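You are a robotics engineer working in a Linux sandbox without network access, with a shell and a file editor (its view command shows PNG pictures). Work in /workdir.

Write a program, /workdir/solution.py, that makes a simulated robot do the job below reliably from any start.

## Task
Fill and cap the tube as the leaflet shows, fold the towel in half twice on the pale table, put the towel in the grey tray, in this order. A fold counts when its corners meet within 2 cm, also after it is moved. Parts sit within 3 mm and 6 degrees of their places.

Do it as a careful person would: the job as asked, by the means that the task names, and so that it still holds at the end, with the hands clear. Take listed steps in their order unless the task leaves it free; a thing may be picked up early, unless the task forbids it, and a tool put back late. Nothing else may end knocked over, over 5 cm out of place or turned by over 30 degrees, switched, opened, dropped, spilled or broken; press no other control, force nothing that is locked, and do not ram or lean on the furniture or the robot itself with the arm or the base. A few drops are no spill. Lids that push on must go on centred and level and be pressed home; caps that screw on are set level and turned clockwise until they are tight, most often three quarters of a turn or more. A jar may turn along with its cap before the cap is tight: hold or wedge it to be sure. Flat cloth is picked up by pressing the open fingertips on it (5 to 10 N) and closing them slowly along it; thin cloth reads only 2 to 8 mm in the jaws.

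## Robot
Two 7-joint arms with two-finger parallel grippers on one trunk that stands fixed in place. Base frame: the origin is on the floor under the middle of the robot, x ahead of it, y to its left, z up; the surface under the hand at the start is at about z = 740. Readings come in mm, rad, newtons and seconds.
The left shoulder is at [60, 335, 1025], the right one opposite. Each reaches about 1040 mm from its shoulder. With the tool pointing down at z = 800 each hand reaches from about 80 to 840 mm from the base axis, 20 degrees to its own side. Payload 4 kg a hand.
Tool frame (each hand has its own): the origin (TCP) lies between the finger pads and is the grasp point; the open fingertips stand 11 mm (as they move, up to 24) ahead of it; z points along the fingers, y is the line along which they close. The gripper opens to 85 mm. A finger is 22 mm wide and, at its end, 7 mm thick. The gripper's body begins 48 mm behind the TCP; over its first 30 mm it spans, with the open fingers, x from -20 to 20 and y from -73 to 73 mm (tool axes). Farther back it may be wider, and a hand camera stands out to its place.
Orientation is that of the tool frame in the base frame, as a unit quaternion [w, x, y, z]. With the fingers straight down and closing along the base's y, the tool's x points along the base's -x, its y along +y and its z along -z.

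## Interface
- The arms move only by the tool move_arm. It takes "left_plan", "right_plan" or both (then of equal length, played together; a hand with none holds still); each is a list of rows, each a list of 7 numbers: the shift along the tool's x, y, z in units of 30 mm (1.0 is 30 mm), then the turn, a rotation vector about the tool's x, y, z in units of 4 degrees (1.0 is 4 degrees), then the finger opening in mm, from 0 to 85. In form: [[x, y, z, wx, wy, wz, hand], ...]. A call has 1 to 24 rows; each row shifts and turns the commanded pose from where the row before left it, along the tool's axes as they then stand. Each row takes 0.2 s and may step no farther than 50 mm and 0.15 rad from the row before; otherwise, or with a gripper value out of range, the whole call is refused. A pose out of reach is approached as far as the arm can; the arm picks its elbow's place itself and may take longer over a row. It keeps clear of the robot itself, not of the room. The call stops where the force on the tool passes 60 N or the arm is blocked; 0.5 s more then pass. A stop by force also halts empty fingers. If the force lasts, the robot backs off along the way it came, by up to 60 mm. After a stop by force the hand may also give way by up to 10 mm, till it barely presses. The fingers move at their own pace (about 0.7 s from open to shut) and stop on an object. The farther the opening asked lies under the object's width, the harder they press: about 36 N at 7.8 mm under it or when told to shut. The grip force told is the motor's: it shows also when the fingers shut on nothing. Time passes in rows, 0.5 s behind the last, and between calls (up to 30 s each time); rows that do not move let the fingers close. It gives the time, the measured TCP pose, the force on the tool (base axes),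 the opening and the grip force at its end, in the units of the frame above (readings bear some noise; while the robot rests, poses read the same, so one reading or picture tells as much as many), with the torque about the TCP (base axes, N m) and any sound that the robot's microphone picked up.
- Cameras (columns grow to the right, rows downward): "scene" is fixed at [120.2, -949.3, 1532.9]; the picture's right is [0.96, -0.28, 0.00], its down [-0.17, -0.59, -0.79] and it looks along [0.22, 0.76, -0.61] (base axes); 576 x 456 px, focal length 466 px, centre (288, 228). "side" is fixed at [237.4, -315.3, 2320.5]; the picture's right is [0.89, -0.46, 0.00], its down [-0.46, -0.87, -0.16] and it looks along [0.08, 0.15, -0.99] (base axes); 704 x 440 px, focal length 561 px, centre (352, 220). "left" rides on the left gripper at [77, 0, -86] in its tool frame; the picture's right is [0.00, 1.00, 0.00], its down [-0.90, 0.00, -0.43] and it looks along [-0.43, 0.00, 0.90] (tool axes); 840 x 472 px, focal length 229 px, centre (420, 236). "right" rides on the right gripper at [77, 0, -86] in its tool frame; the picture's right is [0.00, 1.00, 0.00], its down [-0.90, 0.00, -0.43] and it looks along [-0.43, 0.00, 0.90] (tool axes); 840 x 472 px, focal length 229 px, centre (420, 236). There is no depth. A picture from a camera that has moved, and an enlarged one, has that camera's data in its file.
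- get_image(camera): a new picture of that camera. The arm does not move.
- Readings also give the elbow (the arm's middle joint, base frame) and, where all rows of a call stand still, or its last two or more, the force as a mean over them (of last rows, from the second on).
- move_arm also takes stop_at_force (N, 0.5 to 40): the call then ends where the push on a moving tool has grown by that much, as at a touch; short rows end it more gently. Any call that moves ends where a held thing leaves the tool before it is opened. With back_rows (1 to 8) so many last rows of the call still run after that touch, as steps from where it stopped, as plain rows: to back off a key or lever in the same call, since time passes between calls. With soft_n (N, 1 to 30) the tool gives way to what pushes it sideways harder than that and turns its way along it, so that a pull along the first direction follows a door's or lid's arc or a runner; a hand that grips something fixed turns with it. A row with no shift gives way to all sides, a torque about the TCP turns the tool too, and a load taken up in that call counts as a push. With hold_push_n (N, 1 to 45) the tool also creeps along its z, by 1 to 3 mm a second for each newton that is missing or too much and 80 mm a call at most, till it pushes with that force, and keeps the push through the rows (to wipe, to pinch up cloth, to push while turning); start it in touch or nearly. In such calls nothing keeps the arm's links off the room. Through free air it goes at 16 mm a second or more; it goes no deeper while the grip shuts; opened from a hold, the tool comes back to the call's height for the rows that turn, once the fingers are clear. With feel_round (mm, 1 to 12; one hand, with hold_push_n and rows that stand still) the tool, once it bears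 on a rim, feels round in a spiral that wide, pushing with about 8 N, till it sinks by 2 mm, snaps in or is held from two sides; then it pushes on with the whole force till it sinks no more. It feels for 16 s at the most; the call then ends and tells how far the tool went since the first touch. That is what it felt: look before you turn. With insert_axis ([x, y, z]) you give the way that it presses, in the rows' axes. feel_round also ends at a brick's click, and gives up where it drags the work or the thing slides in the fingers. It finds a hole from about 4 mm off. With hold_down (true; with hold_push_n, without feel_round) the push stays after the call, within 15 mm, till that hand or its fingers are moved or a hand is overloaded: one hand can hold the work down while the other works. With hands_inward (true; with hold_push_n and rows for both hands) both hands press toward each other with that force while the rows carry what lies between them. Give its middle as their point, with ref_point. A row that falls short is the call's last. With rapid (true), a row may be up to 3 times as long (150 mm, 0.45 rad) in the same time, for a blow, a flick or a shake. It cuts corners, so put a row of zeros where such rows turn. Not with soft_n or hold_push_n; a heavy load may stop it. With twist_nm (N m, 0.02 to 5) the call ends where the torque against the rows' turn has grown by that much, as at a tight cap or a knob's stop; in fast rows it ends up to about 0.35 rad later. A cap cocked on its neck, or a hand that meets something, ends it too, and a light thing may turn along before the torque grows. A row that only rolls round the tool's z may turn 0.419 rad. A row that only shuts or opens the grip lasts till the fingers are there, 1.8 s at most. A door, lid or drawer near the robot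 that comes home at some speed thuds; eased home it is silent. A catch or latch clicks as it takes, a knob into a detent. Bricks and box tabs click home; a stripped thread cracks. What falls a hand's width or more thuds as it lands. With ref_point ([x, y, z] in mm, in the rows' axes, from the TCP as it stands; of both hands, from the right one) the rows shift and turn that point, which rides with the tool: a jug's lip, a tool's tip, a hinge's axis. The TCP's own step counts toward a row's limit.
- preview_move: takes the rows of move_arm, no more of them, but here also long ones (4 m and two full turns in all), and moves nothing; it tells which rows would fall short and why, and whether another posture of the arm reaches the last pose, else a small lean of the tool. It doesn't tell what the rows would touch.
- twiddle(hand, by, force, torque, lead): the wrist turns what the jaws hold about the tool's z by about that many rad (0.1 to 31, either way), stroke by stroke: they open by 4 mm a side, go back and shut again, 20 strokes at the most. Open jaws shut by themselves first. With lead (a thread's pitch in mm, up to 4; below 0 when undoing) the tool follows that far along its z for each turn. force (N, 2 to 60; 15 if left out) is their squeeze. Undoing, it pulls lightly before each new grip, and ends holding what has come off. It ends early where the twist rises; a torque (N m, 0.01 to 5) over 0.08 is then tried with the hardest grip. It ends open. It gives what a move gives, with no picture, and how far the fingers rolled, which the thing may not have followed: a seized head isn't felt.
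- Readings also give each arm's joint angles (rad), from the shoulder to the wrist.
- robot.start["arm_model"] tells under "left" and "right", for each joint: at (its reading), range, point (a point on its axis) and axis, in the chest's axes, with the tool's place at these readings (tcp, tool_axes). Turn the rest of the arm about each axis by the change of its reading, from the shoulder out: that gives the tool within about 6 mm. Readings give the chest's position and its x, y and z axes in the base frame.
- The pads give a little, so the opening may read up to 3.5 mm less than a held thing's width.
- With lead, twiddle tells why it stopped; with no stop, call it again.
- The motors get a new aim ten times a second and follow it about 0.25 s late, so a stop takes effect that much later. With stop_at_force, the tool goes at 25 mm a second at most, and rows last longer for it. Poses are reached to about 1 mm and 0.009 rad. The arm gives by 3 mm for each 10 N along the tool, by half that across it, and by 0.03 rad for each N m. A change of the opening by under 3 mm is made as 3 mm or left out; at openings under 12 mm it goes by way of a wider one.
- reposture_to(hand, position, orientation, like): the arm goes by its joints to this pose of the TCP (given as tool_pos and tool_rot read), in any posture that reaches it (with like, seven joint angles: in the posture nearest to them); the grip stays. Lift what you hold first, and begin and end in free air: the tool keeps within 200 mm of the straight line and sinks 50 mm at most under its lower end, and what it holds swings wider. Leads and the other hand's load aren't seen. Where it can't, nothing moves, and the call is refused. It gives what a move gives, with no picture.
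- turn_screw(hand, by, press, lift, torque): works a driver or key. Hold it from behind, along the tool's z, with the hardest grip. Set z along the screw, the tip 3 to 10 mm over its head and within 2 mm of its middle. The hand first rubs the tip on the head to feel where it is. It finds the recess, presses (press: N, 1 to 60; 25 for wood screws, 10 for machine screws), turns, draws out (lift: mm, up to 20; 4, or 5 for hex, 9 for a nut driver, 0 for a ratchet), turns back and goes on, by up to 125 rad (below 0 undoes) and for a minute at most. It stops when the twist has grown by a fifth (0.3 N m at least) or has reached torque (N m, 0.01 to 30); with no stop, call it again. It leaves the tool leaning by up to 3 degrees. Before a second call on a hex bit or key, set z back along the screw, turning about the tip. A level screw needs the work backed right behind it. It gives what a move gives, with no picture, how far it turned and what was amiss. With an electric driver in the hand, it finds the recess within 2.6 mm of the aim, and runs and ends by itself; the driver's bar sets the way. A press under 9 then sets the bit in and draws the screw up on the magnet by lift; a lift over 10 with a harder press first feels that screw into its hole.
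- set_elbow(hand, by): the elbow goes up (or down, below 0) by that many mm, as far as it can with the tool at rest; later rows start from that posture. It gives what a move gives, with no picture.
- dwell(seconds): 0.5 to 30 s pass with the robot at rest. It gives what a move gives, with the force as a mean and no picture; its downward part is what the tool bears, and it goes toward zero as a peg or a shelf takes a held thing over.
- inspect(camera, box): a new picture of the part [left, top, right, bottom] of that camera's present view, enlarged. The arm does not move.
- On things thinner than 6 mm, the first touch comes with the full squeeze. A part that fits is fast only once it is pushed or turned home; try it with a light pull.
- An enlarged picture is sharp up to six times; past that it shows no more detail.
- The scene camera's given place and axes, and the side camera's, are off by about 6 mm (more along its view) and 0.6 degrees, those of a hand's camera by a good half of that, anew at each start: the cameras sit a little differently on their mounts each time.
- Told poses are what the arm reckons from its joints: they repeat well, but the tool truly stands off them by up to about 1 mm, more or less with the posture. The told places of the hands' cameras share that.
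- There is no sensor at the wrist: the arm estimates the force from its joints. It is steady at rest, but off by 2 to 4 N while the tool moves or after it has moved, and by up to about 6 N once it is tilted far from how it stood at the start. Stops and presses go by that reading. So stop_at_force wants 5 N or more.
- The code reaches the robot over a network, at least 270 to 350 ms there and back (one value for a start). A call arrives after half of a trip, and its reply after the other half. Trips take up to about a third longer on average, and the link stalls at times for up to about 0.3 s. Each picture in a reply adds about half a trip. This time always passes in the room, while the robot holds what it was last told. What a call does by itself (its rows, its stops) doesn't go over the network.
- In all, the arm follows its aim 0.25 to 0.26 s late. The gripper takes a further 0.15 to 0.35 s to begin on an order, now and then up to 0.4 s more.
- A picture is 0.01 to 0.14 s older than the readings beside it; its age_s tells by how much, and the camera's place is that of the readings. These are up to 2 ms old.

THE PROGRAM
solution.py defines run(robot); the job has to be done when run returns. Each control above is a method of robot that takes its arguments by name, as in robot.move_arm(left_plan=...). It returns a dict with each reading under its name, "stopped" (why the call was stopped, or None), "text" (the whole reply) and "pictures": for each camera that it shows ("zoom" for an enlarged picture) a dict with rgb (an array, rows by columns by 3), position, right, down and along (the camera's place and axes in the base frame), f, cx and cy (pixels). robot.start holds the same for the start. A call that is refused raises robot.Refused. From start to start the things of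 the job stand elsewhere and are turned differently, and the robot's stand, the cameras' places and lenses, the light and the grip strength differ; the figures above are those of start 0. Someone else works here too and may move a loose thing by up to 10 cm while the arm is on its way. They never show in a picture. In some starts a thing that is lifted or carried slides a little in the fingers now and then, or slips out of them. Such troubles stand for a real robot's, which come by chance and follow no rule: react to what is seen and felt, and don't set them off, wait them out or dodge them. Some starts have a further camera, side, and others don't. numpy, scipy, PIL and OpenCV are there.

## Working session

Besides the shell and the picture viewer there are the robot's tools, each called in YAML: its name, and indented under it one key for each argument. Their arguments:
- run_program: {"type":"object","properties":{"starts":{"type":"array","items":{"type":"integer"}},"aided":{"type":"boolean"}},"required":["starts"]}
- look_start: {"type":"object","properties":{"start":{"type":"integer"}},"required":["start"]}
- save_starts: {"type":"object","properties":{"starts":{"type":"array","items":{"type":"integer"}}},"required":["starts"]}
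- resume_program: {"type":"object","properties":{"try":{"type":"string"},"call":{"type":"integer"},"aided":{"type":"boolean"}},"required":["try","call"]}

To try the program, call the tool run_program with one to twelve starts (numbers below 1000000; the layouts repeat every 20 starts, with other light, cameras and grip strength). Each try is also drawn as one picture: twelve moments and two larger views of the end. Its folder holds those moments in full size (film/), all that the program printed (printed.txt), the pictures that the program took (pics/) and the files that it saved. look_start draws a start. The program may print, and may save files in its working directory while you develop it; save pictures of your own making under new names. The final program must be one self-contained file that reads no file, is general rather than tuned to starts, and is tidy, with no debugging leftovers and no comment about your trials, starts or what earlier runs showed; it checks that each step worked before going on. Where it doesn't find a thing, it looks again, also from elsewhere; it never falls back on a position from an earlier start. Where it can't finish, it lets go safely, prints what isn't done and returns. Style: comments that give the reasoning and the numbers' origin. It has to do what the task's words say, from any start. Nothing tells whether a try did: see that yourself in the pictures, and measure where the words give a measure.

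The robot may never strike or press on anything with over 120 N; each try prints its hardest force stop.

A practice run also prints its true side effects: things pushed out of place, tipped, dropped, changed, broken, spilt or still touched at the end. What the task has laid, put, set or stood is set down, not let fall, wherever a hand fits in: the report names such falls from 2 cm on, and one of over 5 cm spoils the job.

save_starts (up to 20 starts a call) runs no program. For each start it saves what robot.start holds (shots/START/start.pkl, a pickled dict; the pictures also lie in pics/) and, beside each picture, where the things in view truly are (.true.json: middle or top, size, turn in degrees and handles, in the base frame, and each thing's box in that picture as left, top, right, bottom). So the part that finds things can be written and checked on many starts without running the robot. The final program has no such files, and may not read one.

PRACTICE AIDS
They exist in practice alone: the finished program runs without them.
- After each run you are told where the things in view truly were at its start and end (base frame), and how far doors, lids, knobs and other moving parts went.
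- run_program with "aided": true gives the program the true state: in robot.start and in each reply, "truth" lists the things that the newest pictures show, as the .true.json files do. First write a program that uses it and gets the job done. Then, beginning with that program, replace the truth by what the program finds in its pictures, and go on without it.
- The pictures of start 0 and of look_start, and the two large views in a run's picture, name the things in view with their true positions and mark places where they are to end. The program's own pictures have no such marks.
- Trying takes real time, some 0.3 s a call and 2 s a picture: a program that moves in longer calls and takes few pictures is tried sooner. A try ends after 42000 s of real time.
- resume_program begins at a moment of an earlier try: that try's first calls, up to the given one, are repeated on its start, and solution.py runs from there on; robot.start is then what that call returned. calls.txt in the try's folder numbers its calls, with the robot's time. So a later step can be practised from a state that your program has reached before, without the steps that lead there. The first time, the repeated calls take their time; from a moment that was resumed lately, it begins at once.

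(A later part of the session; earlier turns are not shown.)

```bash
cd /workdir && sed -n 1000,1480p solution.py
```

```text
                cost += 9 * np.maximum(0, radius + other.RADIUS + gap - apart)
        return at(spots[cost.argmin()], BOARD if edge[cost.argmin()] < 0 else TABLE)

    def move_tube(self, spot):
        """Takes the tube by its rim and stands it on a spot."""
        self.arms.opening["left"] = 85
        self.locate_tube(150)
        tube = self.tube
        # The pads close along any lean, so they set the tube straight in the hand.
        yaw = (heading(tube.axis) - 90 - 100) % 180 + 100 if tube.tilt > 5 else 150
        grasp = Pose.of(tube.top - 12 * tube.axis, swing(UP, tube.axis) @ Pose(tube.top, yaw).axes, yaw)
        self.arms.settle("left", grasp.but(by=45 * tube.axis))
        if (self.arms.move({"left": grasp}, 10, stop_at_force=6)
                and self.arms.fingers(["left"], [72]) and self.arms.width("left") > 73):
            grasp = self.arms.pose("left")
            held = Tube(grasp.to_tool(tube.foot), tube.axis @ grasp.axes)
            lift = 20 if length(spot - tube.foot) < 80 else 95  # a long way leads over the shuttles
            self.arms.move({"left": [grasp.but(by=(0, 0, lift)), self.placing(held, spot + lift * UP)]}, 15)
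            self.tube = Tube(spot)
            self.set_down(self.placing(held, spot - 3 * UP), 85)
        else:
            self.withdraw()
        self.locate_tube(yaw)

    def stand_tube(self):
        """A tube that leans off the board's edge could not take the cap's push."""
        for _ in range(3):
            if self.tube.tilt < 5:
                return
            self.move_tube(self.free_spot(self.tube.foot, Tube.RADIUS))
        raise Failed("the tube does not stand upright")

    def take_cap(self):
        """Takes the cap by its handle; returns it in the tool's axes, or None."""
        view = self.hover(self.cap.foot + [40, 0, 0], 980, 150)
        for _ in range(4):
            cap = self.cap = find_cap(view)
            if cap is None:
                return None
            close = self.arms.enlarge("left", view, [cap.foot], 55)
            edge = self.board.distance(cap.foot)
            if -5 < edge < Cap.RADIUS:  # it can only lean where it overhangs the board's edge
                cap = cap.fitted([close], 2)
            else:
                cap = Cap(at(cap.foot, BOARD if edge < 0 else TABLE)).fitted([close], 1, 0.01)
            bar = cap.bar_heading(close)
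            # The fingertips come to 3 mm above the disc.
            grasp = self.from_above(cap.top + 28 * cap.axis, cap.axis,
                                    [y for y in (bar - 180, bar, bar + 180) if 10 < y < 290], [-10, 0, 10])
            if length(self.arms.pose("left").p - grasp.p) < 85:
                break
            view = self.over(grasp, 40)
        else:
            return None
        self.arms.go("left", grasp.but(by=(0, 0, 25)), 20)
        self.arms.move({"left": grasp}, 10, stop_at_force=10)
        self.arms.fingers(["left"], [0])
        grasp = self.arms.pose("left")
        return Cap(grasp.to_tool(cap.foot), cap.axis @ grasp.axes) if 6 < self.arms.width("left") < 14 else None

    def hook_cap(self, held):
        """Set down flat, the cap jams on the rim unless it is true to a millimetre. So one edge
        goes down outside the rim first, is drawn in against it, and the rest swings level."""
        rim = self.tube.top
        level = self.placing(held, rim)
        side = unit(level.axes[:, 1] * [1, 1, 0])
        hook = rim + Tube.RADIUS * side

        def tilted(angle, out, up):
            tilt = turn(angle * np.cross(UP, side))
            return Pose.of(hook + tilt @ (level.p - hook) + out * side + up * UP, tilt @ level.axes, level.yaw)

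        self.arms.settle("left", tilted(7, 4, 5))
        self.arms.go("left", [tilted(7, 4, -3), tilted(7, -1.5, -3.5), tilted(3.5, -1.5, -3.5),
                              tilted(0, -1, -3.5), tilted(0, 0, -4)], 2)

    def press_cap(self, held, forces):
        """Pushes harder and harder till the cap clicks; more would only drag the tube about.
        Returns whether it clicked, and how far its edge then was under the rim."""
        for force in forces:
            self.arms.fingers(["left"], [0] * 4, hold_push_n=force)
            sunk = self.tube.top[2] - self.arms.pose("left").to_base(held.foot)[2]
            clicked = "snap" in self.arms.now["text"]
            if clicked or not -3 < sunk < 18:
                break
        self.arms.fingers(["left"], [0] * 4, hold_push_n=2)
        return clicked, sunk

    def put_cap_on(self):
        for _ in range(5):
            self.cap = self.cap or self.look_for(find_cap)
            if self.cap is None:
                break
            try:
                held = self.take_cap()
                if held and self.seat_cap(held):
                    return
            except Dropped:
                pass
            self.withdraw()
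            self.cap = None
        raise Failed("the cap is not on the tube")

    def seat_cap(self, held):
        for _ in range(3):
            held = self.carry_to_tube(held, 25)
            self.hook_cap(held)
            clicked, sunk = self.press_cap(held, (10, 18, 26))
            if not clicked and -3 < sunk < 18:
                # If it is cocked in the mouth, it levels itself when the fingers let go.
                self.arms.fingers(["left"], [25])
                self.arms.fingers(["left"], [0])
                clicked, sunk = self.press_cap(held, (10, 18, 26, 35, 45))
            if clicked:
                self.arms.fingers(["left"], [30])
                self.arms.go("left", self.arms.pose("left").but(by=(0, 0, 60)), 20)
                return True
            lifted = at(self.arms.pose("left").to_base(held.foot), self.tube.top[2] + 30)
            self.arms.go("left", self.placing(held, lifted), 10)
        raise Failed("the cap did not click home")

    def lay_aside(self):
        """Sets down what the hand may still hold, on a free spot if it gets there, and rises."""
        here = self.arms.pose("left")
        if self.arms.width("left") > self.arms.opening["left"] + 1:
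            high = here.but(z=max(here.p[2], self.tube.top[2] + 100))
            spot = self.free_spot(here.p, Cap.RADIUS, self.tube)
            self.arms.move({"left": [high, high.but(p=spot[:2])]}, 25)
            self.arms.move({"left": self.arms.pose("left").but(z=spot[2] + 25)}, 5, stop_at_force=6)
        with suppress(Failed, Dropped):
            self.withdraw()
        self.shuttles, self.cap = [], None

    def run(self):
        self.arms.go("right", Pose([400, -400, 1080], -10))  # out of the left hand's way
        self.survey()
        for tries_left in (2, 1, 0):
            try:
                self.stand_tube()
                self.fill()
                self.stand_tube()
                self.put_cap_on()
                break
            except (Failed, Dropped, ValueError) as trouble:  # the last from a picture with nothing to measure
                self.lay_aside()
                if not tries_left:
                    raise
                print(f"Going on with the tube after a setback: {trouble}.")
        self.arms.go("left", self.arms.pose("left").but(z=1040))


# ---------------------------------------------------------------- the towel in pictures

WORK_LOW, WORK_HIGH = np.array([100, -760]), np.array([800, 330])  # where the towel is looked for
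CLOTH = TABLE + 3  # the middle of one layer


def left_of(v):
    return np.array([-v[1], v[0]])


class Outline:
    """The towel's outline on the level z, anticlockwise, a point to each millimetre. Where the
    towel shows in pieces, it is the largest one, or the largest near a given spot."""

    def __init__(self, view, z=CLOTH, spot=None):
        # Seen at a glancing angle the cloth greys. Against wood (-0.4) it still shows then.
        plan = self.plan = view.plan(view.teal, z, WORK_LOW, WORK_HIGH, 0)
        by_wood = (ndimage.maximum_filter(plan, 21) > 0.4) & (ndimage.minimum_filter(plan, 21) < -0.2)
        teal = plan > np.where(by_wood, 0.15, 0.3)
        teal = cv2.morphologyEx(np.uint8(teal), cv2.MORPH_CLOSE, np.ones((5, 5)))
        contours = cv2.findContours(teal, cv2.RETR_EXTERNAL, cv2.CHAIN_APPROX_NONE)[0]
        if spot is not None:
            contours = [c for c in contours if cv2.pointPolygonTest(c, (spot - WORK_LOW)[::-1], True) > -50]
        points = max(contours, key=cv2.contourArea, default=np.zeros((3, 1, 2)))[:, 0, ::-1] + WORK_LOW
        self.area = cv2.contourArea(np.float32(points), True)
        if self.area < 0:
            points, self.area = points[::-1], -self.area
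        points = ndimage.gaussian_filter1d(np.float64(points), 1.5, axis=0, mode="wrap")
        points = np.vstack([points, points[:1]])
        run = np.r_[0, np.cumsum(np.linalg.norm(np.diff(points, axis=0), axis=1))]
        self.points = np.column_stack([np.interp(np.arange(run[-1] + 0.01), run, c) for c in points.T])

    def angles(self, reach):
        """The inner angle at each point, between the points `reach` mm before and behind it."""
        a, b = (np.roll(self.points, shift, 0) - self.points for shift in (-reach, reach))
        return np.degrees(np.arctan2(a[:, 0] * b[:, 1] - a[:, 1] * b[:, 0], (a * b).sum(1))) % 360

    @cached_property
    def tips(self):
        if len(self.points) < 100:  # a speck, or nothing at all
            return []
        sharp = (self.angles(15) + self.angles(40)) / 2
        found = np.flatnonzero((sharp == ndimage.minimum_filter1d(sharp, 41, mode="wrap")) & (sharp < 135))
        return [Tip(np.roll(self.points, -i, 0)) for i in found]

    @cached_property
    def corners(self):
        """Of a towel that lies square: far left, near left, near right and far right."""
        axes = Box(self.points).axes
        if abs(axes[0, 0]) <= abs(axes[0, 1]):
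            axes = np.array([axes[1] * np.sign(axes[1, 0]), axes[0] * np.sign(axes[0, 1])])
        return np.array([self.points[np.argmax(self.points @ (np.array(way) @ axes))]
                         for way in ((1, 1), (-1, 1), (-1, -1), (1, -1))])

    def creases(self, depth):
        """How many mm2 of grey lines, which are hems or steep folds, lie deeper inside than this."""
        inside = cv2.fillPoly(np.zeros(self.plan.shape, np.uint8), [np.int32(self.points - WORK_LOW)[:, ::-1]], 1)
        lines = ndimage.black_tophat(ndimage.gaussian_filter(self.plan, 1), 15) > 0.12
        return int(np.sum(lines & (ndimage.distance_transform_edt(inside) > depth)))

    def corner_at(self, spot, *ways):
        """Where the two edges meet that leave from about this spot in these ways, or None. The
        outline's own point would not do for layers that lie a little askew."""
        for _ in range(2):
            for way in ways:
                along, aside = ((self.points - spot) @ np.transpose([way, left_of(way)])).T
                edge = aside[(18 < along) & (along < 65) & (abs(aside) < 40)]
                if len(edge) < 25:
                    return None
                spot = spot + np.median(edge) * left_of(way)
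        return spot

    def tip_near(self, spot, within=np.inf):
        near = [tip for tip in self.tips if length(tip.p - spot[:2]) < within]
        return min(near, key=lambda tip: length(tip.p - spot[:2]), default=None)


class Tip:
    """A point of the outline that juts out. edges are the ways in which the outline leaves it,
    the second one anticlockwise of the first, and runs tell how far it follows each of them."""

    def __init__(self, points):
        self.sides = points[:len(points) // 2], points[:len(points) // 2:-1]
        self.p, self.edges, self.runs, feet = points[0], [], [], []
        self.end = points[0]  # where the outline itself turns
        for side in self.sides:
            near = side[8:60] if len(side) > 20 else side
            edge = np.linalg.svd(near - near.mean(axis=0))[2][0]
            self.edges.append(edge * np.sign(edge @ (near[-1] - self.p)))
            feet.append(near.mean(axis=0))
            astray = abs((side - feet[-1]) @ left_of(edge)) > 3 + 0.06 * np.arange(len(side))
            self.runs.append(int(np.argmax(np.r_[astray[8:], True])) + 8)
        self.angle = (heading(self.edges[1]) - heading(self.edges[0])) % 360
        self.inward = toward(heading(self.edges[0]) + self.angle / 2)
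        # A corner that lies single and flat is square, and blur only rounds it a little.
        self.clean = 72 < self.angle < 112 and min(self.runs) > 55
        if self.clean:
            crossing = feet[0] + self.edges[0] * np.linalg.solve(np.transpose(self.edges), feet[1] - feet[0])[0]
            self.clean = length(crossing - self.p) < 9
            self.p = crossing if self.clean else self.p


def stacked_corners(view, spot, ways, top_z, low_z):
    """The corners that show in a close look at a stack of them: the top layer's, and the two
    that jut out farthest from the outline. ways lead from about there along the edges."""
    # Each hem draws a thin line, which parts the top layer from the ones below. It is many
    # times as steep as the weave and the grain.
    slope = np.linalg.norm([ndimage.gaussian_gradient_magnitude(c, 1.2) for c in np.moveaxis(view.logs, -1, 0)], axis=0)
    cloth = ndimage.binary_opening(view.teal > 0.2, iterations=2)
    patch = ndimage.label(ndimage.binary_opening(cloth & (slope <= 3 * np.median(slope[cloth])), iterations=4))[0]
    pixels = np.argwhere(np.ones_like(cloth))[:, ::-1] + 0.5
    top, low = (view.on_level(pixels, z)[:, :2] for z in (top_z, low_z))
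    inward = np.sum(ways, axis=0)
    well_inside = patch.ravel()[np.linalg.norm(top - spot - 42 * inward, axis=1) < 12]
    top_patch = np.bincount(well_inside[well_inside > 0]).argmax()
    top = top[patch.ravel() == top_patch] - inward  # the line hides its last millimetre
    low = low[cloth.ravel() & (np.linalg.norm(low - spot, axis=1) < 45)]
    return np.array([top[np.argmin(top @ inward)], *(low[np.argmin(low @ (inward + 2 * way))] for way in ways)])


TRAY_HALF, TRAY_RIM = np.array([160.0, 105.0]), TABLE + 30


def find_tray(view):
    """The dark grey rectangle of the tray's rim, or None. The robot's stand is grey too and
    may adjoin it in the picture, so a rectangle of the right size is placed first."""
    red, green, blue = np.moveaxis(view.plan(view.logs, TRAY_RIM, WORK_LOW, WORK_HIGH), -1, 0)
    teal = view.plan(view.teal, TRAY_RIM, WORK_LOW, WORK_HIGH) > 0.3
    wood = np.nanpercentile((blue - red)[160:600, 80:800], 25)  # over the table alone
    grey = np.float32((blue - red > wood + 0.25) & (blue - red < wood + 1.0) & (green > 3.2) & ~teal)
    cells = np.mgrid[-180:181:4, -180:181:4].transpose(1, 2, 0)
    best = 0, None, None
    for angle in range(-45, 46, 3):
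        out = (abs(cells @ np.transpose([toward(angle), toward(angle + 90)])) - TRAY_HALF).max(axis=-1)
        inside, around = (-30 < out) & (out < 0), (0 < out) & (out < 16)
        score = cv2.filter2D(grey[::4, ::4], -1, np.float32(inside / inside.sum() - around / around.sum()),
                             borderType=cv2.BORDER_CONSTANT)
        if score.max() > best[0]:
            best = score.max(), 4 * np.array(np.unravel_index(score.argmax(), score.shape)), angle
    if best[0] < 0.6:
        return None
    cells = np.argwhere(ndimage.binary_opening(grey, iterations=2))
    out = (abs((cells - best[1]) @ np.transpose([toward(best[2]), toward(best[2] + 90)])) - TRAY_HALF).max(axis=-1)
    return Box(cells[out < 9] + WORK_LOW)


def rising_line(view, channel, near, far, faint):
    """The straight line across the towel's place, between two values of x, beyond which a channel
    is higher than before it. Returns a point on it and its normal, or None if there is none."""
    low, high = np.array([near - 120, -260]), np.array([far + 120, 40])
    towel = ndimage.binary_dilation(view.plan(view.teal, TABLE, low, high) > 0.2, iterations=6)
    plan = np.where(towel, np.nan, view.plan(channel, TABLE, low, high))
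    x, y = np.mgrid[near - 30:far + 30, low[1]:high[1]:3]
    best = 0.55, None
    for slope in np.arange(-0.5, 0.51, 0.02):
        rows = plan[np.int32(x + slope * (y + 110)) - low[0], y - low[1]]
        before, beyond = (np.mean([np.roll(rows, side * d, 0) for d in (2, 4, 6, 9)], axis=0) for side in (1, -1))
        step = (beyond - before)[30:-30] / faint
        # The cap lets a whole faint line beat a bold stretch; the rest finds the line's middle.
        seen = np.maximum(np.isfinite(step).sum(axis=1), 50)
        score = np.nansum(np.clip(step, -1, 1) + np.clip(step, 0, 4) / 20, axis=1) / seen
        if score.max() > best[0]:
            best = score.max(), (np.array([near + score.argmax(), -110.0]), unit([1, -slope]))
    return best[1]


# ---------------------------------------------------------------- folding the towel

LONG, SHORT = 452.0, 276.0  # the towel's sides, measured in pictures of it lying flat
HALVED, PACKET = (225.0, 281.0), (222.0, 139.0)  # its outline's when it is folded once and twice
LAYER = 5.0  # how much higher each layer of cloth lies
LEFT, AHEAD = np.array([0.0, 1.0]), np.array([1.0, 0.0])
INSET = 15.0  # from the side edge to the middle of a finger that pinches a corner
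BITE = 35.0  # how much cloth a pinch draws up between the pads
ONE_LAYER = 5.45  # the most that a pinch of one layer reads: it is bent double, and each sheet is 2.2 thick
THIN = 3.45  # under that, the hem is not bent double between the pads, and may slip out
PARKED = (400, 310, 1070)  # the left hand waits over the board
MEET = 20.0  # corners are to meet within this; their distance is measured to about 1 mm
TIME_LIMIT, ONE_ROUND = 2400, 450  # seconds for the whole job, and for spreading and folding once


class Amiss(Failed):
    """The towel does not lie or hang as the next step needs it."""


def tips_at(xy, height, yaw, lean=(0, 0)):
    """The pose that has the shut fingertips, where the cloth leaves them, so high over the table."""
    pose = Pose(at(xy, TABLE + height), yaw, lean)
    return pose.but(by=-finger_reach(4) * pose.axes[:, 2])


def eased(hand, xy, height, yaw):
    """The same, leaning ahead or back where the arm would be cramped or overstretched."""
    poses = [tips_at(xy, height, yaw, (lean, 0)) for lean in range(-24, 25, 6)]
    return min(poses, key=lambda pose: strain(hand, pose) + length(pose.lean) / 30)


def nearest_yaw(yaw, near):
    return yaw + 180 * round((near - yaw) / 180)


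class TowelJob:
    """A heap shows no corners that can be trusted. So the towel is hung from a tip and laid out as
    a tail, till the other end of a long hem shows. By that hem it is spread, by a short hem it is
    folded once, and by a side again. Each result is measured in a picture before the next step."""

    def __init__(self, arms, board, tube):
        self.arms, self.board, self.tube = arms, board, tube
        self.tray = self.leaflet = None
        # The far left corner of the room for folding. The hand is 146 mm wide, and the tube's cap 82.
        self.far, self.left = None, min(board.corners[:, 1].min() - 15, tube.foot[1] - 125, 130)
        self.limit = None  # how far out the towel may lie, for the leaflet's sake
        self.doubled = False  # whether its layers lie edge on edge, so that a tip holds several corners
        self.lead = None  # where a corner was left lying
        self.gap = None  # between the corners, as last measured

    # -- looking

    def hover(self, hand, spot, z, yaw):
        """Takes a hand over a spot and looks."""
        here = self.arms.pose(hand)
        self.go({hand: [here.but(z=max(here.p[2], min(z, 960))), Pose(at(spot, z), yaw)]})
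        self.arms.raise_elbow(hand)
        return self.arms.look(hand)

    def locate_tray(self, yaw):
        for spot in ([self.tray.centre] if self.tray else []) + [(430, -470), (430, -370), (430, -570)]:
            view = self.hover("right", spot, 1070, yaw)
            tray = find_tray(view)
            if tray and length(tray.centre - spot) > 60:
                view = self.hover("right", tray.centre, 1070, yaw)
                tray = find_tray(view)
            if tray:
                self.tray = tray
                return view
        raise Failed("the tray was not found")

    def survey(self):
        """Finds the tray, and by it how the right camera sits, then the room for folding."""
        self.park_left(90)
        sightings = [(self.locate_tray(yaw), np.c_[self.tray.corners, [TRAY_RIM] * 4]) for yaw in (-20, -200, -110)]
        self.arms.mount["right"] = camera_mount(sightings)
        self.tray = find_tray(sightings[-1][0]) or self.tray
        for spot in ((470, -160), (540, -130), (400, -200)):
            view = self.hover("right", spot, 1080, -90)
            self.leaflet = rising_line(view, view.blue, 530, 800, 0.04)
            if self.leaflet:
                break
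        else:
            raise Failed("the leaflet behind the towel was not found")
        foot, normal = self.leaflet
        self.limit = min(585, *((foot @ normal - y * normal[1]) / normal[0] - 50 for y in (self.left, self.left - 280)))
        self.far = min(555, self.limit)  # the left hand has to reach the folded towel's right edge

    def overlook(self, z, next_yaw):
        """The towel's outline from above, with the left hand out of the way."""
        self.park_left(next_yaw)
        for spot in ((self.far - 110, self.left - 170), self.tray.centre, (380, self.left - 30)):
            outline = Outline(self.hover("right", spot, 1060, -90), z)
            if outline.area > 4000:  # a sixth of the folded towel
                middle = outline.points.mean(axis=0)
                if middle[1] < spot[1] - 150:  # there the fingers hide it
                    outline = Outline(self.hover("right", (spot[0], middle[1]), 1060, -90), z)
                return outline
        raise Failed("the towel was not found")

    def clearance(self, pose):
        """Between the hand, its fingers open, and the leaflet, tube, tray's rim and board."""
        points = pose.to_base(HAND_SHAPE)
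        z = points[:, 2]
        foot, normal = self.leaflet
        return min(0.85 * ((foot - points[:, :2]) @ normal + 0.6 * (z - TABLE)).min(),  # it leans back by 31 degrees
                   np.maximum(np.linalg.norm(points[:, :2] - self.tube.foot[:2], axis=1) - Cap.RADIUS, z - 960).min() - 10,
                   np.maximum(abs(self.tray.distance(points) + 4) - 8, z - TRAY_RIM).min(),
                   np.maximum(self.board.distance(points), z - BOARD - 4).min() + 10)

    # -- moving

    def go(self, ways, step=45.0):
        if not self.arms.move(ways, step):
            raise Amiss(self.arms.now["stopped"] or "a pose was out of reach")

    def both(self, way, step=45.0):
        """Takes the hands through a list of pairs of poses."""
        self.go(dict(zip(HANDS, map(list, zip(*way)))), step)

    def span(self):
        return length(np.subtract(*(self.arms.pose(hand).to_base([0, 0, finger_reach(4)]) for hand in HANDS)))

    def rest(self):
        """Lets what hangs from the hands stop swinging."""
        self.arms.now = self.arms.robot.dwell(seconds=1.5)

    def park_left(self, yaw):
        """The arms part first, then the left hand rises over the tube."""
        left, right = (self.arms.pose(hand) for hand in HANDS)
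        aside = right.but(p=(right.p[0], min(right.p[1], self.left - 220)), z=max(right.p[2], 880))
        if length(left.p - PARKED) > 20:
            out = left.but(p=(left.p[0], max(left.p[1], self.left - 30)), z=max(left.p[2], 880), lean=(0, 0))
            self.go({"left": out, "right": aside})
            self.arms.raise_elbow("left")
            self.go({"left": [out.but(z=max(left.p[2], 1040)), Pose(PARKED, yaw)]})
            self.arms.raise_elbow("left")
        elif right.p[1] > PARKED[1] - 250:  # there the right hand could not rise past the left one
            self.go({"right": aside})

    def reach_over(self, grips, opening):
        """The hands come to stand over their grips. For a grip with both, the right arm reaches
        across in front of the left wrist, with a few cm to spare if its elbow stands plumb. The
        left hand passes over the tube and comes down before that."""
        overs = {hand: grip.but(z=860) for hand, grip in grips.items()}
        if len(overs) == 2 and self.arms.pose("left").p[1] > self.left + 30:
            waiting = np.minimum(overs["right"].p[:2], (self.far, self.left - 200))
            self.reach_over({"right": overs["right"].but(p=waiting)}, opening)
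            if self.arms.elbow_aside("right") > 20:
                self.arms.plumb_arm("right")
        for hand, over in sorted(overs.items()):
            self.arms.opening[hand] = opening
            here = self.arms.pose(hand)
            way = [here.but(z=max(here.p[2], 860))]
            if here.p[1] > self.left + 30:
                way += [over.but(p=(over.p[0], max(over.p[1], self.left - 20)), z=max(here.p[2] - 30, 860)),
                        over.but(p=(over.p[0], max(over.p[1], self.left - 90)))]
            self.go({hand: [*way, over]})

    def pinch(self, grips, opening, layers=1, push=6, least=1.2):
        """Presses the open fingertips on the cloth, closes them slowly along it and lifts a
        little. True if each hand then holds more than `least` mm of cloth."""
        touch = finger_reach(opening) - finger_reach(4) + 3 * layers + 1
        self.arms.opening.update({hand: opening for hand in grips})
```

```bash
cd /workdir && sed -n 1480,1945p solution.py
```

```text
        self.arms.opening.update({hand: opening for hand in grips})
        self.go({hand: grip.but(by=(0, 0, touch + 25)) for hand, grip in grips.items()}, 30)
        self.arms.move({hand: grip.but(by=(0, 0, touch)) for hand, grip in grips.items()}, 13, stop_at_force=15)
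        steps = [*np.arange(opening, 11, -12), 0]
        for _ in range(3):  # the call may end before the fingers are shut
            self.arms.fingers(list(grips), steps, hold_push_n=push)
            widest = max(grips, key=self.arms.width)
            if self.arms.width(widest) < 13 or self.arms.now[widest + "_gripper_force"] > 15:
                break
            steps = [step for step in steps if step < self.arms.width(widest) - 3]
        for hand in grips:  # cloth gives way under a first squeeze, which may then stay at 10 N
            for _ in range(3):
                if self.arms.now[hand + "_gripper_force"] > min(22, 0.8 * self.arms.strength) or self.arms.width(hand) < 1.2:
                    break
                self.arms.fingers([hand], [self.arms.width(hand) + 4, 0])
        self.arms.move({hand: self.arms.pose(hand).but(by=(0, 0, 35)) for hand in grips}, 20)
        return all(self.arms.width(hand) > least for hand in grips)

    def let_go(self, hands, opening=40):
        self.arms.fingers(hands, [opening])
        self.go({hand: self.arms.pose(hand).but(by=(0, 0, 80)) for hand in hands}, 25)

    def put_back(self, hands, opening=60):
        """Lowers what these hands still hold to the table, lets go and rises."""
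        holding = [hand for hand in hands if self.arms.opening[hand] == 0 and self.arms.width(hand) > 1.2]
        if holding:
            self.arms.move({hand: self.arms.pose(hand).but(z=TABLE + 50) for hand in holding}, 25, stop_at_force=15)
        self.arms.fingers(hands, [opening])
        self.arms.move({hand: self.arms.pose(hand).but(z=max(self.arms.pose(hand).p[2], 880)) for hand in hands})

    # -- taking hold

    def tip_grip(self, tip, near_yaw):
        """The right hand's fingers come down on either side of a tip and gather it between them.
        On a doubled towel they both stand on the top layer instead, and close along a hem: across
        the weave the cloth would shear and not rise."""
        if self.doubled:
            spots = [(tip.p + 45 * along + 25 * side * left_of(along), heading(along) + 90, 0)
                     for along, side in zip(tip.edges, (1, -1))]
        else:
            spots = [(tip.p + depth * tip.inward, heading(tip.inward) + askew, (abs(askew) + depth) / 10)
                     for depth in (25, 35, 45) for askew in (0, -15, 15, -30, 30)]
        grips = [(tips_at(spot, 0, yaw), cost + abs(yaw - near_yaw) / 90)
                 for spot, way, cost in spots for yaw in way + 180 * np.arange(-3, 3) if -290 <= yaw <= -5]
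        able = [(pose, cost + strain("right", pose) + max(0, 25 - self.clearance(pose)) / 5) for pose, cost in grips
                if self.clearance(pose) > 6 and strain("right", pose) < 3]
        return min(able, key=lambda pair: pair[1], default=[None])[0]

    def take_tip(self, outline):
        """The right hand takes the tip that is most likely to be a corner. Returns the wrist's
        yaw against the way in which the cloth leaves the tip."""
        if self.lead is None:  # a corner juts out farthest from a heap
            tips = sorted(outline.tips, key=lambda tip: -length(tip.p - outline.points.mean(axis=0)))
        else:
            tips = sorted(outline.tips, key=lambda tip: length(tip.p - self.lead) - 60 * tip.clean)
        self.lead = None
        for tip in [tip for tip in tips if self.tip_grip(tip, -70)][:3]:
            grip = self.tip_grip(tip, -70)
            opening, push = (34 if self.doubled else 70), 6
            for left_over in (3, 2, 1, 0):
                self.reach_over({"right": grip}, opening)
                expected, tip = tip, Outline(self.arms.look("right"), CLOTH + 4, tip.p).tip_near(tip.p, 40)
                grip = tip and self.tip_grip(tip, grip.yaw)
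                if not grip:
                    break
                if length(tip.p - expected.p) > 20:
                    continue
                # The wider the fingers start and the harder they push, the more layers they draw up.
                if not self.pinch({"right": grip}, opening, push=push):
                    opening, push = min(opening + 11, 70), min(push + 2, 10)
                elif self.doubled and left_over and self.arms.width("right") > ONE_LAYER + 0.2:
                    self.put_back(["right"], opening)
                    opening, push = max(opening - 6, 22), max(push - 1, 4)
                else:
                    return grip.yaw - heading(tip.inward)
        # With no tip free, any place will do to get the towel out into the open.
        grip = tips_at(outline.points.mean(axis=0), 0, -90)
        if self.clearance(grip) > 6:
            self.reach_over({"right": grip}, 70)
            if self.pinch({"right": grip}, 70):
                return 0
        raise Amiss("the towel could not be taken up")

    @staticmethod
    def hem_grip(hand, tip, edge, near_yaw, bite=BITE):
        """Next to a corner, one finger stands 10 mm outside the given edge, the other on the
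        cloth. Far from its shoulder the hand leans along the edge."""
        along = tip.edges[edge]
        point = tip.p + INSET * along + (bite - 22.5) * left_of(along) * (-1 if edge else 1)
        grips = [tips_at(point, 0, nearest_yaw(heading(along), near_yaw), lean * along) for lean in (0, 6, 12, 18)]
        return min(grips, key=lambda grip: strain(hand, grip) + length(grip.lean) / 12)

    def take_corners(self, corners):
        """corners gives each hand a tip, the edge to pinch it by and about the wrist's yaw. True
        if the hands then hold corners: a fold may look like one, but reads thicker in the jaws."""
        whole_hem = len(corners) == 2  # that is sure to end in corners, and folding needs a firm hold on them
        thin = THIN if whole_hem else 1.2
        for bite, least in ((BITE, thin), (BITE + 5, thin), (BITE + 9, 1.2)):
            self.reach_over({hand: self.hem_grip(hand, *corner) for hand, corner in corners.items()}, 45)
            for hand, (tip, edge, yaw) in corners.items():
                seen = Outline(self.arms.look(hand), CLOTH, tip.p).tip_near(tip.p, 40)
                if seen is None or abs(seen.angle - 90) > 30:
                    return False
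                corners[hand] = seen, edge, yaw
            grips = {hand: self.hem_grip(hand, *corner, bite) for hand, corner in corners.items()}
            if min(map(self.clearance, grips.values())) < 3:
                return False
            self.pinch(grips, 45)
            if not whole_hem and self.arms.width("left") > ONE_LAYER:
                break
            corners = {hand: corner for hand, corner in corners.items() if not least < self.arms.width(hand) < ONE_LAYER}
            if not corners:
                return True
            self.put_back(list(corners), 45)
        return False

    # -- spreading

    def lay_tail(self, yaw):
        """Hangs the towel from the right hand and lays its lower half out as a tail to the left.
        Returns the outline."""
        x, y = self.far - 150, self.left - 50
        self.park_left(150)
        here = self.arms.pose("right")
        self.go({"right": [here.but(z=max(here.p[2], 950)), Pose([x, y - 60, 1290], yaw, (20, 15)),
                           Pose([x, y, 1310], yaw, (20, 20))]}, 35)
        self.rest()
        self.go({"right": [Pose([x, y - 90, 1260], yaw, (15, 12)), Pose([x, y - 380, 1020], yaw)]}, 35)
        return Outline(self.hover("left", (x, y - 70), 1030, 150))

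    def take_side_corner(self, outline):
        """A corner beside the tail with one edge leading to the right hand is the end of the long
        hem. The left hand takes it. Returns which way along x the cloth lay from it, 0 if it
        proved to be a fold, and None if there was no such corner."""
        right = self.arms.pose("right")
        ends = [(length(right.p[:2] - tip.p), angle_between(tip.edges[edge], right.p[:2] - tip.p), tip, edge)
                for tip in outline.tips for edge in (0, 1) if tip.clean and tip.p[1] > right.p[1] + 70]
        ends.sort(key=lambda end: abs(end[0] - 220) + 2 * abs(end[2].angle - 90) + end[1] / 9)
        for distance, askew, tip, edge in ends:
            grip = self.hem_grip("left", tip, edge, 90)
            if 130 < distance < 266 and askew < 28 and strain("left", grip) < 2 and self.clearance(grip) > 6:
                self.go({"right": right.but(by=(0, -60, -45))}, 25)  # makes room without a pull on the hem
                if self.take_corners({"left": (tip, edge, 90)}):
                    return -1 if edge else 1
                self.put_back(["left"])
                return 0
        return None

    def stretch_hem(self, side):
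        """Lifts the long hem between the hands and draws it out. Returns their distance, or None
        if that is not the hem's."""
        left, right = (self.arms.pose(hand) for hand in HANDS)
        x, y = self.far - 150, self.left - 40
        # First the rest of the towel is lifted off the hem, and its wing turned toward the left.
        yaw = np.clip(right.yaw - 90 * side, -290, -10)
        self.both([(left.but(by=(-15, 25, 70)),
                    eased("right", (x + 50 * side, left.p[1] - 210), 360, (right.yaw + yaw) / 2)),
                   (eased("left", (x, y), 340, 90), eased("right", (x, y - 330), 340, yaw))], 35)
        self.arms.move({"right": eased("right", (x, y - 450), 340, yaw)}, 10, stop_at_force=6)
        span = self.span()
        return span - 15 if span < 435 else None

    def lay_sheet(self, side, span):
        """Lays the towel out by its long hem so that it trails on the side where it lay when the
        left hand took it; the other way that corner would roll over. The short hem hangs straight
        under the left hand. True if it has landed flat, and then the hands have let go."""
        free, yaw = SHORT - BITE + 5, self.arms.pose("right").yaw
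        landing = np.array([self.limit - SHORT / 2 - 5 + side * SHORT / 2, self.left - 48])

        def poses(along, height):  # the right hand is over the tray
            spot = landing - side * along * AHEAD
            return eased("left", spot, height, 90), eased("right", spot - span * LEFT, max(height, 65), yaw)

        if span:
            self.both([poses(80, 340), poses(-25, free + 25)], 30)
            self.rest()
            self.both([poses(0, free), poses(60, free - 18), poses(free - 75, 110)], 25)
            corner = Outline(self.arms.look("left"), CLOTH, landing).tip_near(landing + INSET * LEFT, 60)
            if corner and corner.clean:
                self.both([poses(free - 15, 45), poses(free + 10, 24)], 20)
                self.let_go(HANDS, 50)
                return True
        span = 330
        self.both([poses(free - 100, 130)], 30)
        self.put_back(["left"])
        return False

    @staticmethod
    def short_hem(outline):
        """What take_corners needs for the short hem at the towel's left end, or None. A pleat in it
        does no harm, as the hands will draw it out."""
        ends = [tip for tip in outline.tips if abs(tip.angle - 90) < 30 and tip.inward[1] < 0]
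        for far in ends:
            for near in ends:
                along = unit(near.p - far.p)
                in_line = min(along @ far.edges[0], -along @ near.edges[1]) > 0.75
                if in_line and SHORT - 70 < far.p[0] - near.p[0] < SHORT + 15:
                    return {"left": (near, 1, 180), "right": (far, 0, -180)}
        return None

    def lay_out(self, twist):
        """From a tip in the right hand to a sheet on the table. Failing that, the towel is put
        down so that its lowest point, which has to be a corner, can be taken next."""
        x = self.far - 150
        # The hems land on top of the tail if the cloth leaves the fingers about the way they
        # travel. A turn to either side brings out one neighbouring corner or the other.
        yaws = [yaw for yaw in (np.array([-70, -28, -110, 20, -152, 110]) + twist) % 360 - 360 if -295 < yaw < -15]
        for yaw in [*yaws, yaws[0]]:
            outline = self.lay_tail(yaw)
            end = outline.points[np.argmax(outline.points[:, 1])]
            self.doubled = end[1] - self.arms.pose("right").p[1] < 160  # from a single corner it would be 250
            if self.doubled:
                self.lead = np.array([x, self.left - 400])
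                self.park_left(150)
                self.go({"right": [tips_at(self.lead, 440, yaw), tips_at((x, self.left - 110), 200, yaw),
                                   tips_at((x + 50, self.left - 100), 45, yaw)]}, 30)
                return
            side = self.take_side_corner(outline)
            if side and self.lay_sheet(side, self.stretch_hem(side)):
                self.lead = np.array([x, self.left + 60])
                return
            tip = outline.tip_near(end, 30)
            if yaw in yaws[2:] and side is None and tip and tip.clean:
                break
        self.lead = end
        self.park_left(150)
        self.go({"right": [tips_at((x + 30, self.left - 330), 180, yaw), tips_at((x + 90, self.left - 330), 45, yaw)]}, 30)

    def spread(self):
        """From any heap to both hands on the corners of a short hem."""
        hem = None
        while self.arms.now["time_s"] < TIME_LIMIT:
            try:
                outline = self.overlook(CLOTH + 4, 170)
                hem = not hem and not self.doubled and self.short_hem(outline)  # one that failed is not tried again
                if not hem:
                    self.lay_out(self.take_tip(outline))
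                elif self.take_corners(hem):
                    return
            except (Amiss, ValueError) as trouble:  # the latter from a picture with nothing to measure
                print(f"Spreading the towel anew: {trouble}.")
            self.put_back(HANDS)
        raise Failed("the time ran out")

    # -- folding

    def lower_hem(self, middle, across):
        """The middle and direction of a hem that lies about there, or None unless it lies flat."""
        tips = []
        for hand, side in zip(HANDS, (1, -1)):
            spot = middle + side * SHORT / 2 * across
            tips.append(Outline(self.arms.look(hand), CLOTH, spot).tip_near(spot, 70))
        if not all(tip and tip.clean for tip in tips) or abs(length(tips[0].p - tips[1].p) - SHORT) > 12:
            return None
        return (tips[0].p + tips[1].p) / 2, unit(tips[0].p - tips[1].p)

    def first_fold(self):
        """Lifts the held hem till the towel hangs free, lays half of it out from the lower hem
        on, away from the robot, and brings the held hem back onto that."""
        half, free, span = LONG / 2, LONG - BITE + 5, max(self.span(), 240)  # free is what hangs from the fingertips
        aim = np.array([self.far - half - 5, self.left - 150]), LEFT

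        def poses(hem, back, height, lean=0, shift=0):
            middle, across = hem
            return [tips_at(middle - back * left_of(across) + (side * span / 2 + shift) * across, height,
                            heading(across) % 360 + turned, lean * AHEAD) for side, turned in ((1, 0), (-1, -360))]

        # The hands swing round to stand side by side while the towel comes off the table.
        left, right = (self.arms.pose(hand).p[:2] for hand in HANDS)
        start, way = (left + right) / 2, heading(left - right) % 360
        self.both([poses((start + share * (aim[0] + 80 * AHEAD - start), toward(way + share * (90 - way))),
                         0, 80 + 300 * share) for share in np.linspace(0, 1, 6)], 30)
        for _ in range(2):
            self.both([poses(aim, 80, 380), poses(aim, -30, free + 16, -6)], 25)
            self.rest()
            # A hem that comes straight down tucks itself under. So it glides in, and is dragged a little.
            self.both([poses(aim, 0, free, -6), poses(aim, 60, free - 18, -6), poses(aim, half + 30, half - 28)], 22)
            hem = self.lower_hem(*aim)
            if hem:
                break
        else:
            self.both([poses(aim, 110, 150)], 25)  # away from the leaflet
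            raise Amiss("the lower hem did not land flat")
        # Cloth hangs straight down, so it is laid on a slope of 45 degrees. How high that way
        # runs decides where the fold forms; after that a pull only slides the whole towel.
        # In the second fold the inner layers will stand out by about 20 mm in all (pi times the
        # layers' distance in the bend). A shift of half that now shares it between the two sides.
        shift = 9.5
        self.both([poses(hem, half - 8, half - 31, 0, shift / 4), poses(hem, 93, 73, 0, 0.8 * shift)], 15)
        hem = self.lower_hem(*hem) or hem
        self.both([poses(hem, 57, 35, 0, shift), poses(hem, 35, 17, 0, shift)], 15)
        # The pinched hem is bent back on itself and may stay so. Half open, the fingers brush it flat.
        self.doubled = True
        self.arms.fingers(HANDS, [30])
        self.both([poses(hem, 10, 17, -6, shift), poses(hem, -18, 17, -8, shift)], 10)
        self.let_go(HANDS, 45)
        self.check_corners(hem[0] - SHORT / 2 * hem[1], (-left_of(hem[1]), hem[1]), CLOTH, 6, -270, MEET)

    def check_corners(self, spot, ways, lowest, stack, yaw, limit):
        """Measures the corners that lie on one another at a spot, the lowest at that height and
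        the top one so much above it. Their hems show to a camera a little outside them."""
        inward = np.sum(ways, axis=0)
        view = self.hover("right", spot - 25 * inward + CAMERA[0] * toward(yaw), 860, yaw)
        close = self.arms.enlarge("right", view, [at(spot, lowest), at(spot + 45 * inward, lowest + stack)], 24)
        corners = stacked_corners(close, spot, ways, lowest + stack, lowest + stack / 4)
        self.gap, self.lead = max(length(a - b) for a in corners for b in corners), spot
        if self.gap > limit and self.arms.now["time_s"] < TIME_LIMIT - ONE_ROUND:
            raise Amiss(f"the corners lie {self.gap:.0f} mm apart")

    def folded(self, outline, size):
        """The corners of an outline that is a smooth rectangle of this size; otherwise the fold has failed."""
        rough = outline.corners
        self.lead = rough[1]  # there the hems end, should it have to be undone
        corners = [outline.corner_at(rough[i], unit(rough[i - 1] - rough[i]), unit(rough[i - 3] - rough[i]))
                   for i in range(4)]
        if any(corner is None for corner in corners):
            raise Amiss("the folded towel has no straight edges")
        sides = np.linalg.norm(corners - np.roll(corners, -1, 0), axis=1)
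        fill = outline.area / np.prod(2 * Box(outline.points).half)
        if abs(sides - [*size, *size]).max() > 17 or fill < 0.89 or outline.creases(20) > 450:
            raise Amiss("the towel does not lie folded edge on edge")
        return np.array(corners)

    def edge_seen(self, edge, inward):
        """The near and far end of an edge, each from the hand that is over it, or None."""
        ahead = unit(edge[1] - edge[0])
        seen = [Outline(self.arms.look(hand), CLOTH + 3, spot).corner_at(spot, side * ahead, inward * left_of(ahead))
                for hand, spot, side in zip(HANDS, edge, (1, -1))]
        return None if any(corner is None for corner in seen) else np.array(seen)

    def second_fold(self):
        """Takes both ends of the right edge over to the left one."""
        # The finger drags the top layer over the lower one. So the bite is only as deep as it takes
        # to get both, or that layer would be the taut one in the bend and stand out afterwards.
        bite = 43
        opening, inset = bite + 10, INSET + 3
        free, half = SHORT - bite + 3, SHORT / 2 - 12  # the bend takes up 24 mm

        def poses(edge, back, height, lean=0):
            ahead, span = unit(edge[1] - edge[0]), length(held[1] - held[0]) - 2 * inset - 3
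            return [tips_at(edge[0] + along * ahead - back * left_of(ahead), height,
                            heading(ahead) + turned, lean * left_of(ahead))
                    for along, turned in ((inset, 0), (inset + span, -180))]

        def grips(edge):  # the lean puts one finger on the table and the other on two layers
            return dict(zip(HANDS, poses(edge, opening / 2 - bite, 0, 6)))

        for _ in range(3):
            corners = self.folded(self.overlook(CLOTH + 2, 30), HALVED)
            held, lying = corners[[2, 3]], corners[[1, 0]]  # near, far
            with suppress(Amiss):  # a move that falls short has done the fold no harm yet
                self.reach_over(grips(held), opening)
                held = self.edge_seen(held, 1)
                if held is not None and self.pinch(grips(held), opening, 2, 8, least=3.6):  # a sheet reads 2.2
                    break
            self.put_back(HANDS)
        else:
            raise Amiss("both layers of the edge could not be taken")
        self.both([poses(held, -48, 45), poses(held, half - free + 5, free - half + 3)], 15)
        # When they are let go, the outer layer springs 38 mm ahead and the inner one 48. The way
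        # ends with a slight pull, which draws the outer layer tight round the inner one. At the
        # near end the corner to meet lies hidden, inside the outline by the first fold's shift.
        for way in (((half + 8, free - half), (101, 70)), ((72, 42), (42, 32))):
            seen = self.edge_seen(lying, -1)
            lying = lying if seen is None else seen
            aim = lying - np.outer((10, 0), left_of(unit(lying[1] - lying[0])))
            self.both([poses(aim, *point) for point in way], 15)
        self.let_go(HANDS, 70)

    def check_packet(self, outline, lowest):
        """The corners of the towel when it lies folded twice; otherwise a fold has failed."""
        corners = self.folded(outline, PACKET)
        along = unit(corners[0] - corners[1])
        self.check_corners(corners[1], (along, -left_of(along)), lowest, 21, -45, MEET - 1)  # the top layer hides a little
        return corners

    def take_packet(self, aside):
        """Takes all four layers by the end with the corners, which keeps those together, and lifts
        the packet till it hangs. Returns how far it hangs down."""
        opening, bite = 84, 66
        for _ in range(3):
            corners = self.check_packet(self.overlook(CLOTH + 3 * LAYER, 180), CLOTH)
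            end, other = corners[[1, 2]].mean(axis=0), corners[[0, 3]].mean(axis=0)
            inward, free = unit(other - end), length(other - end) - bite + 10
            # The lean keeps the outer finger on the table, where it gets under the lowest layer.
            spot = end + (bite - opening / 2) * inward + aside * left_of(inward)
            grip = tips_at(spot, 0, heading(inward) - 90, 13 * inward)
            self.reach_over({"right": grip}, opening)
            seen = Outline(self.arms.look("right"), CLOTH + 2 * LAYER, end).corner_at(corners[1], inward, -left_of(inward))
            if seen is not None and length(seen - corners[1]) < 15 and self.pinch({"right": grip}, opening, 4, 10, least=9):
                self.go({"right": [tips_at(end + 110 * inward, 100, grip.yaw),
                                   tips_at(end + 150 * inward, free + 60, grip.yaw)]}, 22)
                return free
            self.put_back(["right"], 75)
        raise Amiss("not all layers of the folded towel could be taken")

    def put_in_tray(self):
        """Lays the packet along the tray, toward the robot."""
        grip_aside, floor = 15, 4
        free = self.take_packet(grip_aside)
        print(f"Folded twice, the corners {self.gap:.0f} mm apart.")

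        def pose(along, height, lean=0, aside=grip_aside):  # along the tray from where the lower end is to lie
            ahead = self.tray.axes[0]
            return tips_at(self.tray.centre + (PACKET[0] / 2 - 5 - along) * ahead + aside * left_of(ahead), floor + height,
                           heading(ahead) - 90, lean * ahead)

        self.go({"right": pose(110, free + 90)}, 22)
        self.tray = find_tray(self.arms.look("right")) or self.tray
        self.go({"right": [pose(20, free + 60), pose(-35, free + 32)]}, 25)
        self.rest()
        self.go({"right": [pose(-30, free), pose(25, free - 20), pose(free - 30, 55), pose(free, 16, 6)]}, 15)
        self.arms.fingers(["right"], [25, 35, 45, 55])  # slowly, or the top layer would flip back
        self.let_go(["right"], 75)
        # The pinch may leave a ridge in the top layer. The fingertips brush it out toward the hem.
        self.arms.opening["right"] = 20
        stroke = (115, 70), (115, 26), (212, 26), (212, 100)
        self.go({"right": [pose(along, height, aside=35) for along, height in stroke]}, 16)
        self.arms.opening["right"] = 85
        view = self.hover("right", self.tray.centre, 1000, -90)
        self.tray = find_tray(view) or self.tray
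        corners = self.check_packet(Outline(view, CLOTH + floor + 3 * LAYER), CLOTH + floor)
        if self.tray.distance(corners).max() > -8:  # the rim is 8 mm wide
            raise Amiss("the towel does not lie inside the tray")
        self.go({"right": self.arms.pose("right").but(by=(40, 0, 140))})

    def run(self):
        """A fold that has gone wrong can't be put right where it lies, so the towel is spread anew."""
        self.survey()
        while True:
            self.spread()
            self.lead = None
            try:
                self.first_fold()
                print(f"Folded once, the corners {self.gap:.0f} mm apart.")
                self.second_fold()
                self.put_in_tray()
                return
            except (Amiss, ValueError) as trouble:
                print(f"Folding the towel anew: {trouble}.")
                self.put_back(HANDS)


# ---------------------------------------------------------------- the job

def run(robot):
    arms = Arms(robot)
    tube = TubeJob(arms)
    try:
        tube.run()
    except (Failed, Dropped, ValueError, robot.Refused) as trouble:
        print(f"Not done: filling and capping the tube ({trouble}). The towel comes after that and was left as it lay.")
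        return
    towel = TowelJob(arms, tube.board, tube.tube)
    try:
        towel.run()
    except (Failed, ValueError, robot.Refused) as trouble:
        towel.put_back(HANDS)
        print(f"The tube is filled and capped. Not done: folding the towel and laying it in the tray ({trouble}).")
        return
    print(f"The tube is filled and capped. The towel lies folded in the tray, its corners within {towel.gap:.0f} mm.")
    if towel.gap > MEET:
        print("Not done: the corners do not meet within 20 mm, and there was no time to fold again.")
```

```bash
cd /workdir && cp solution.py dev/solution_v045.py
```

```text
(no output)
```

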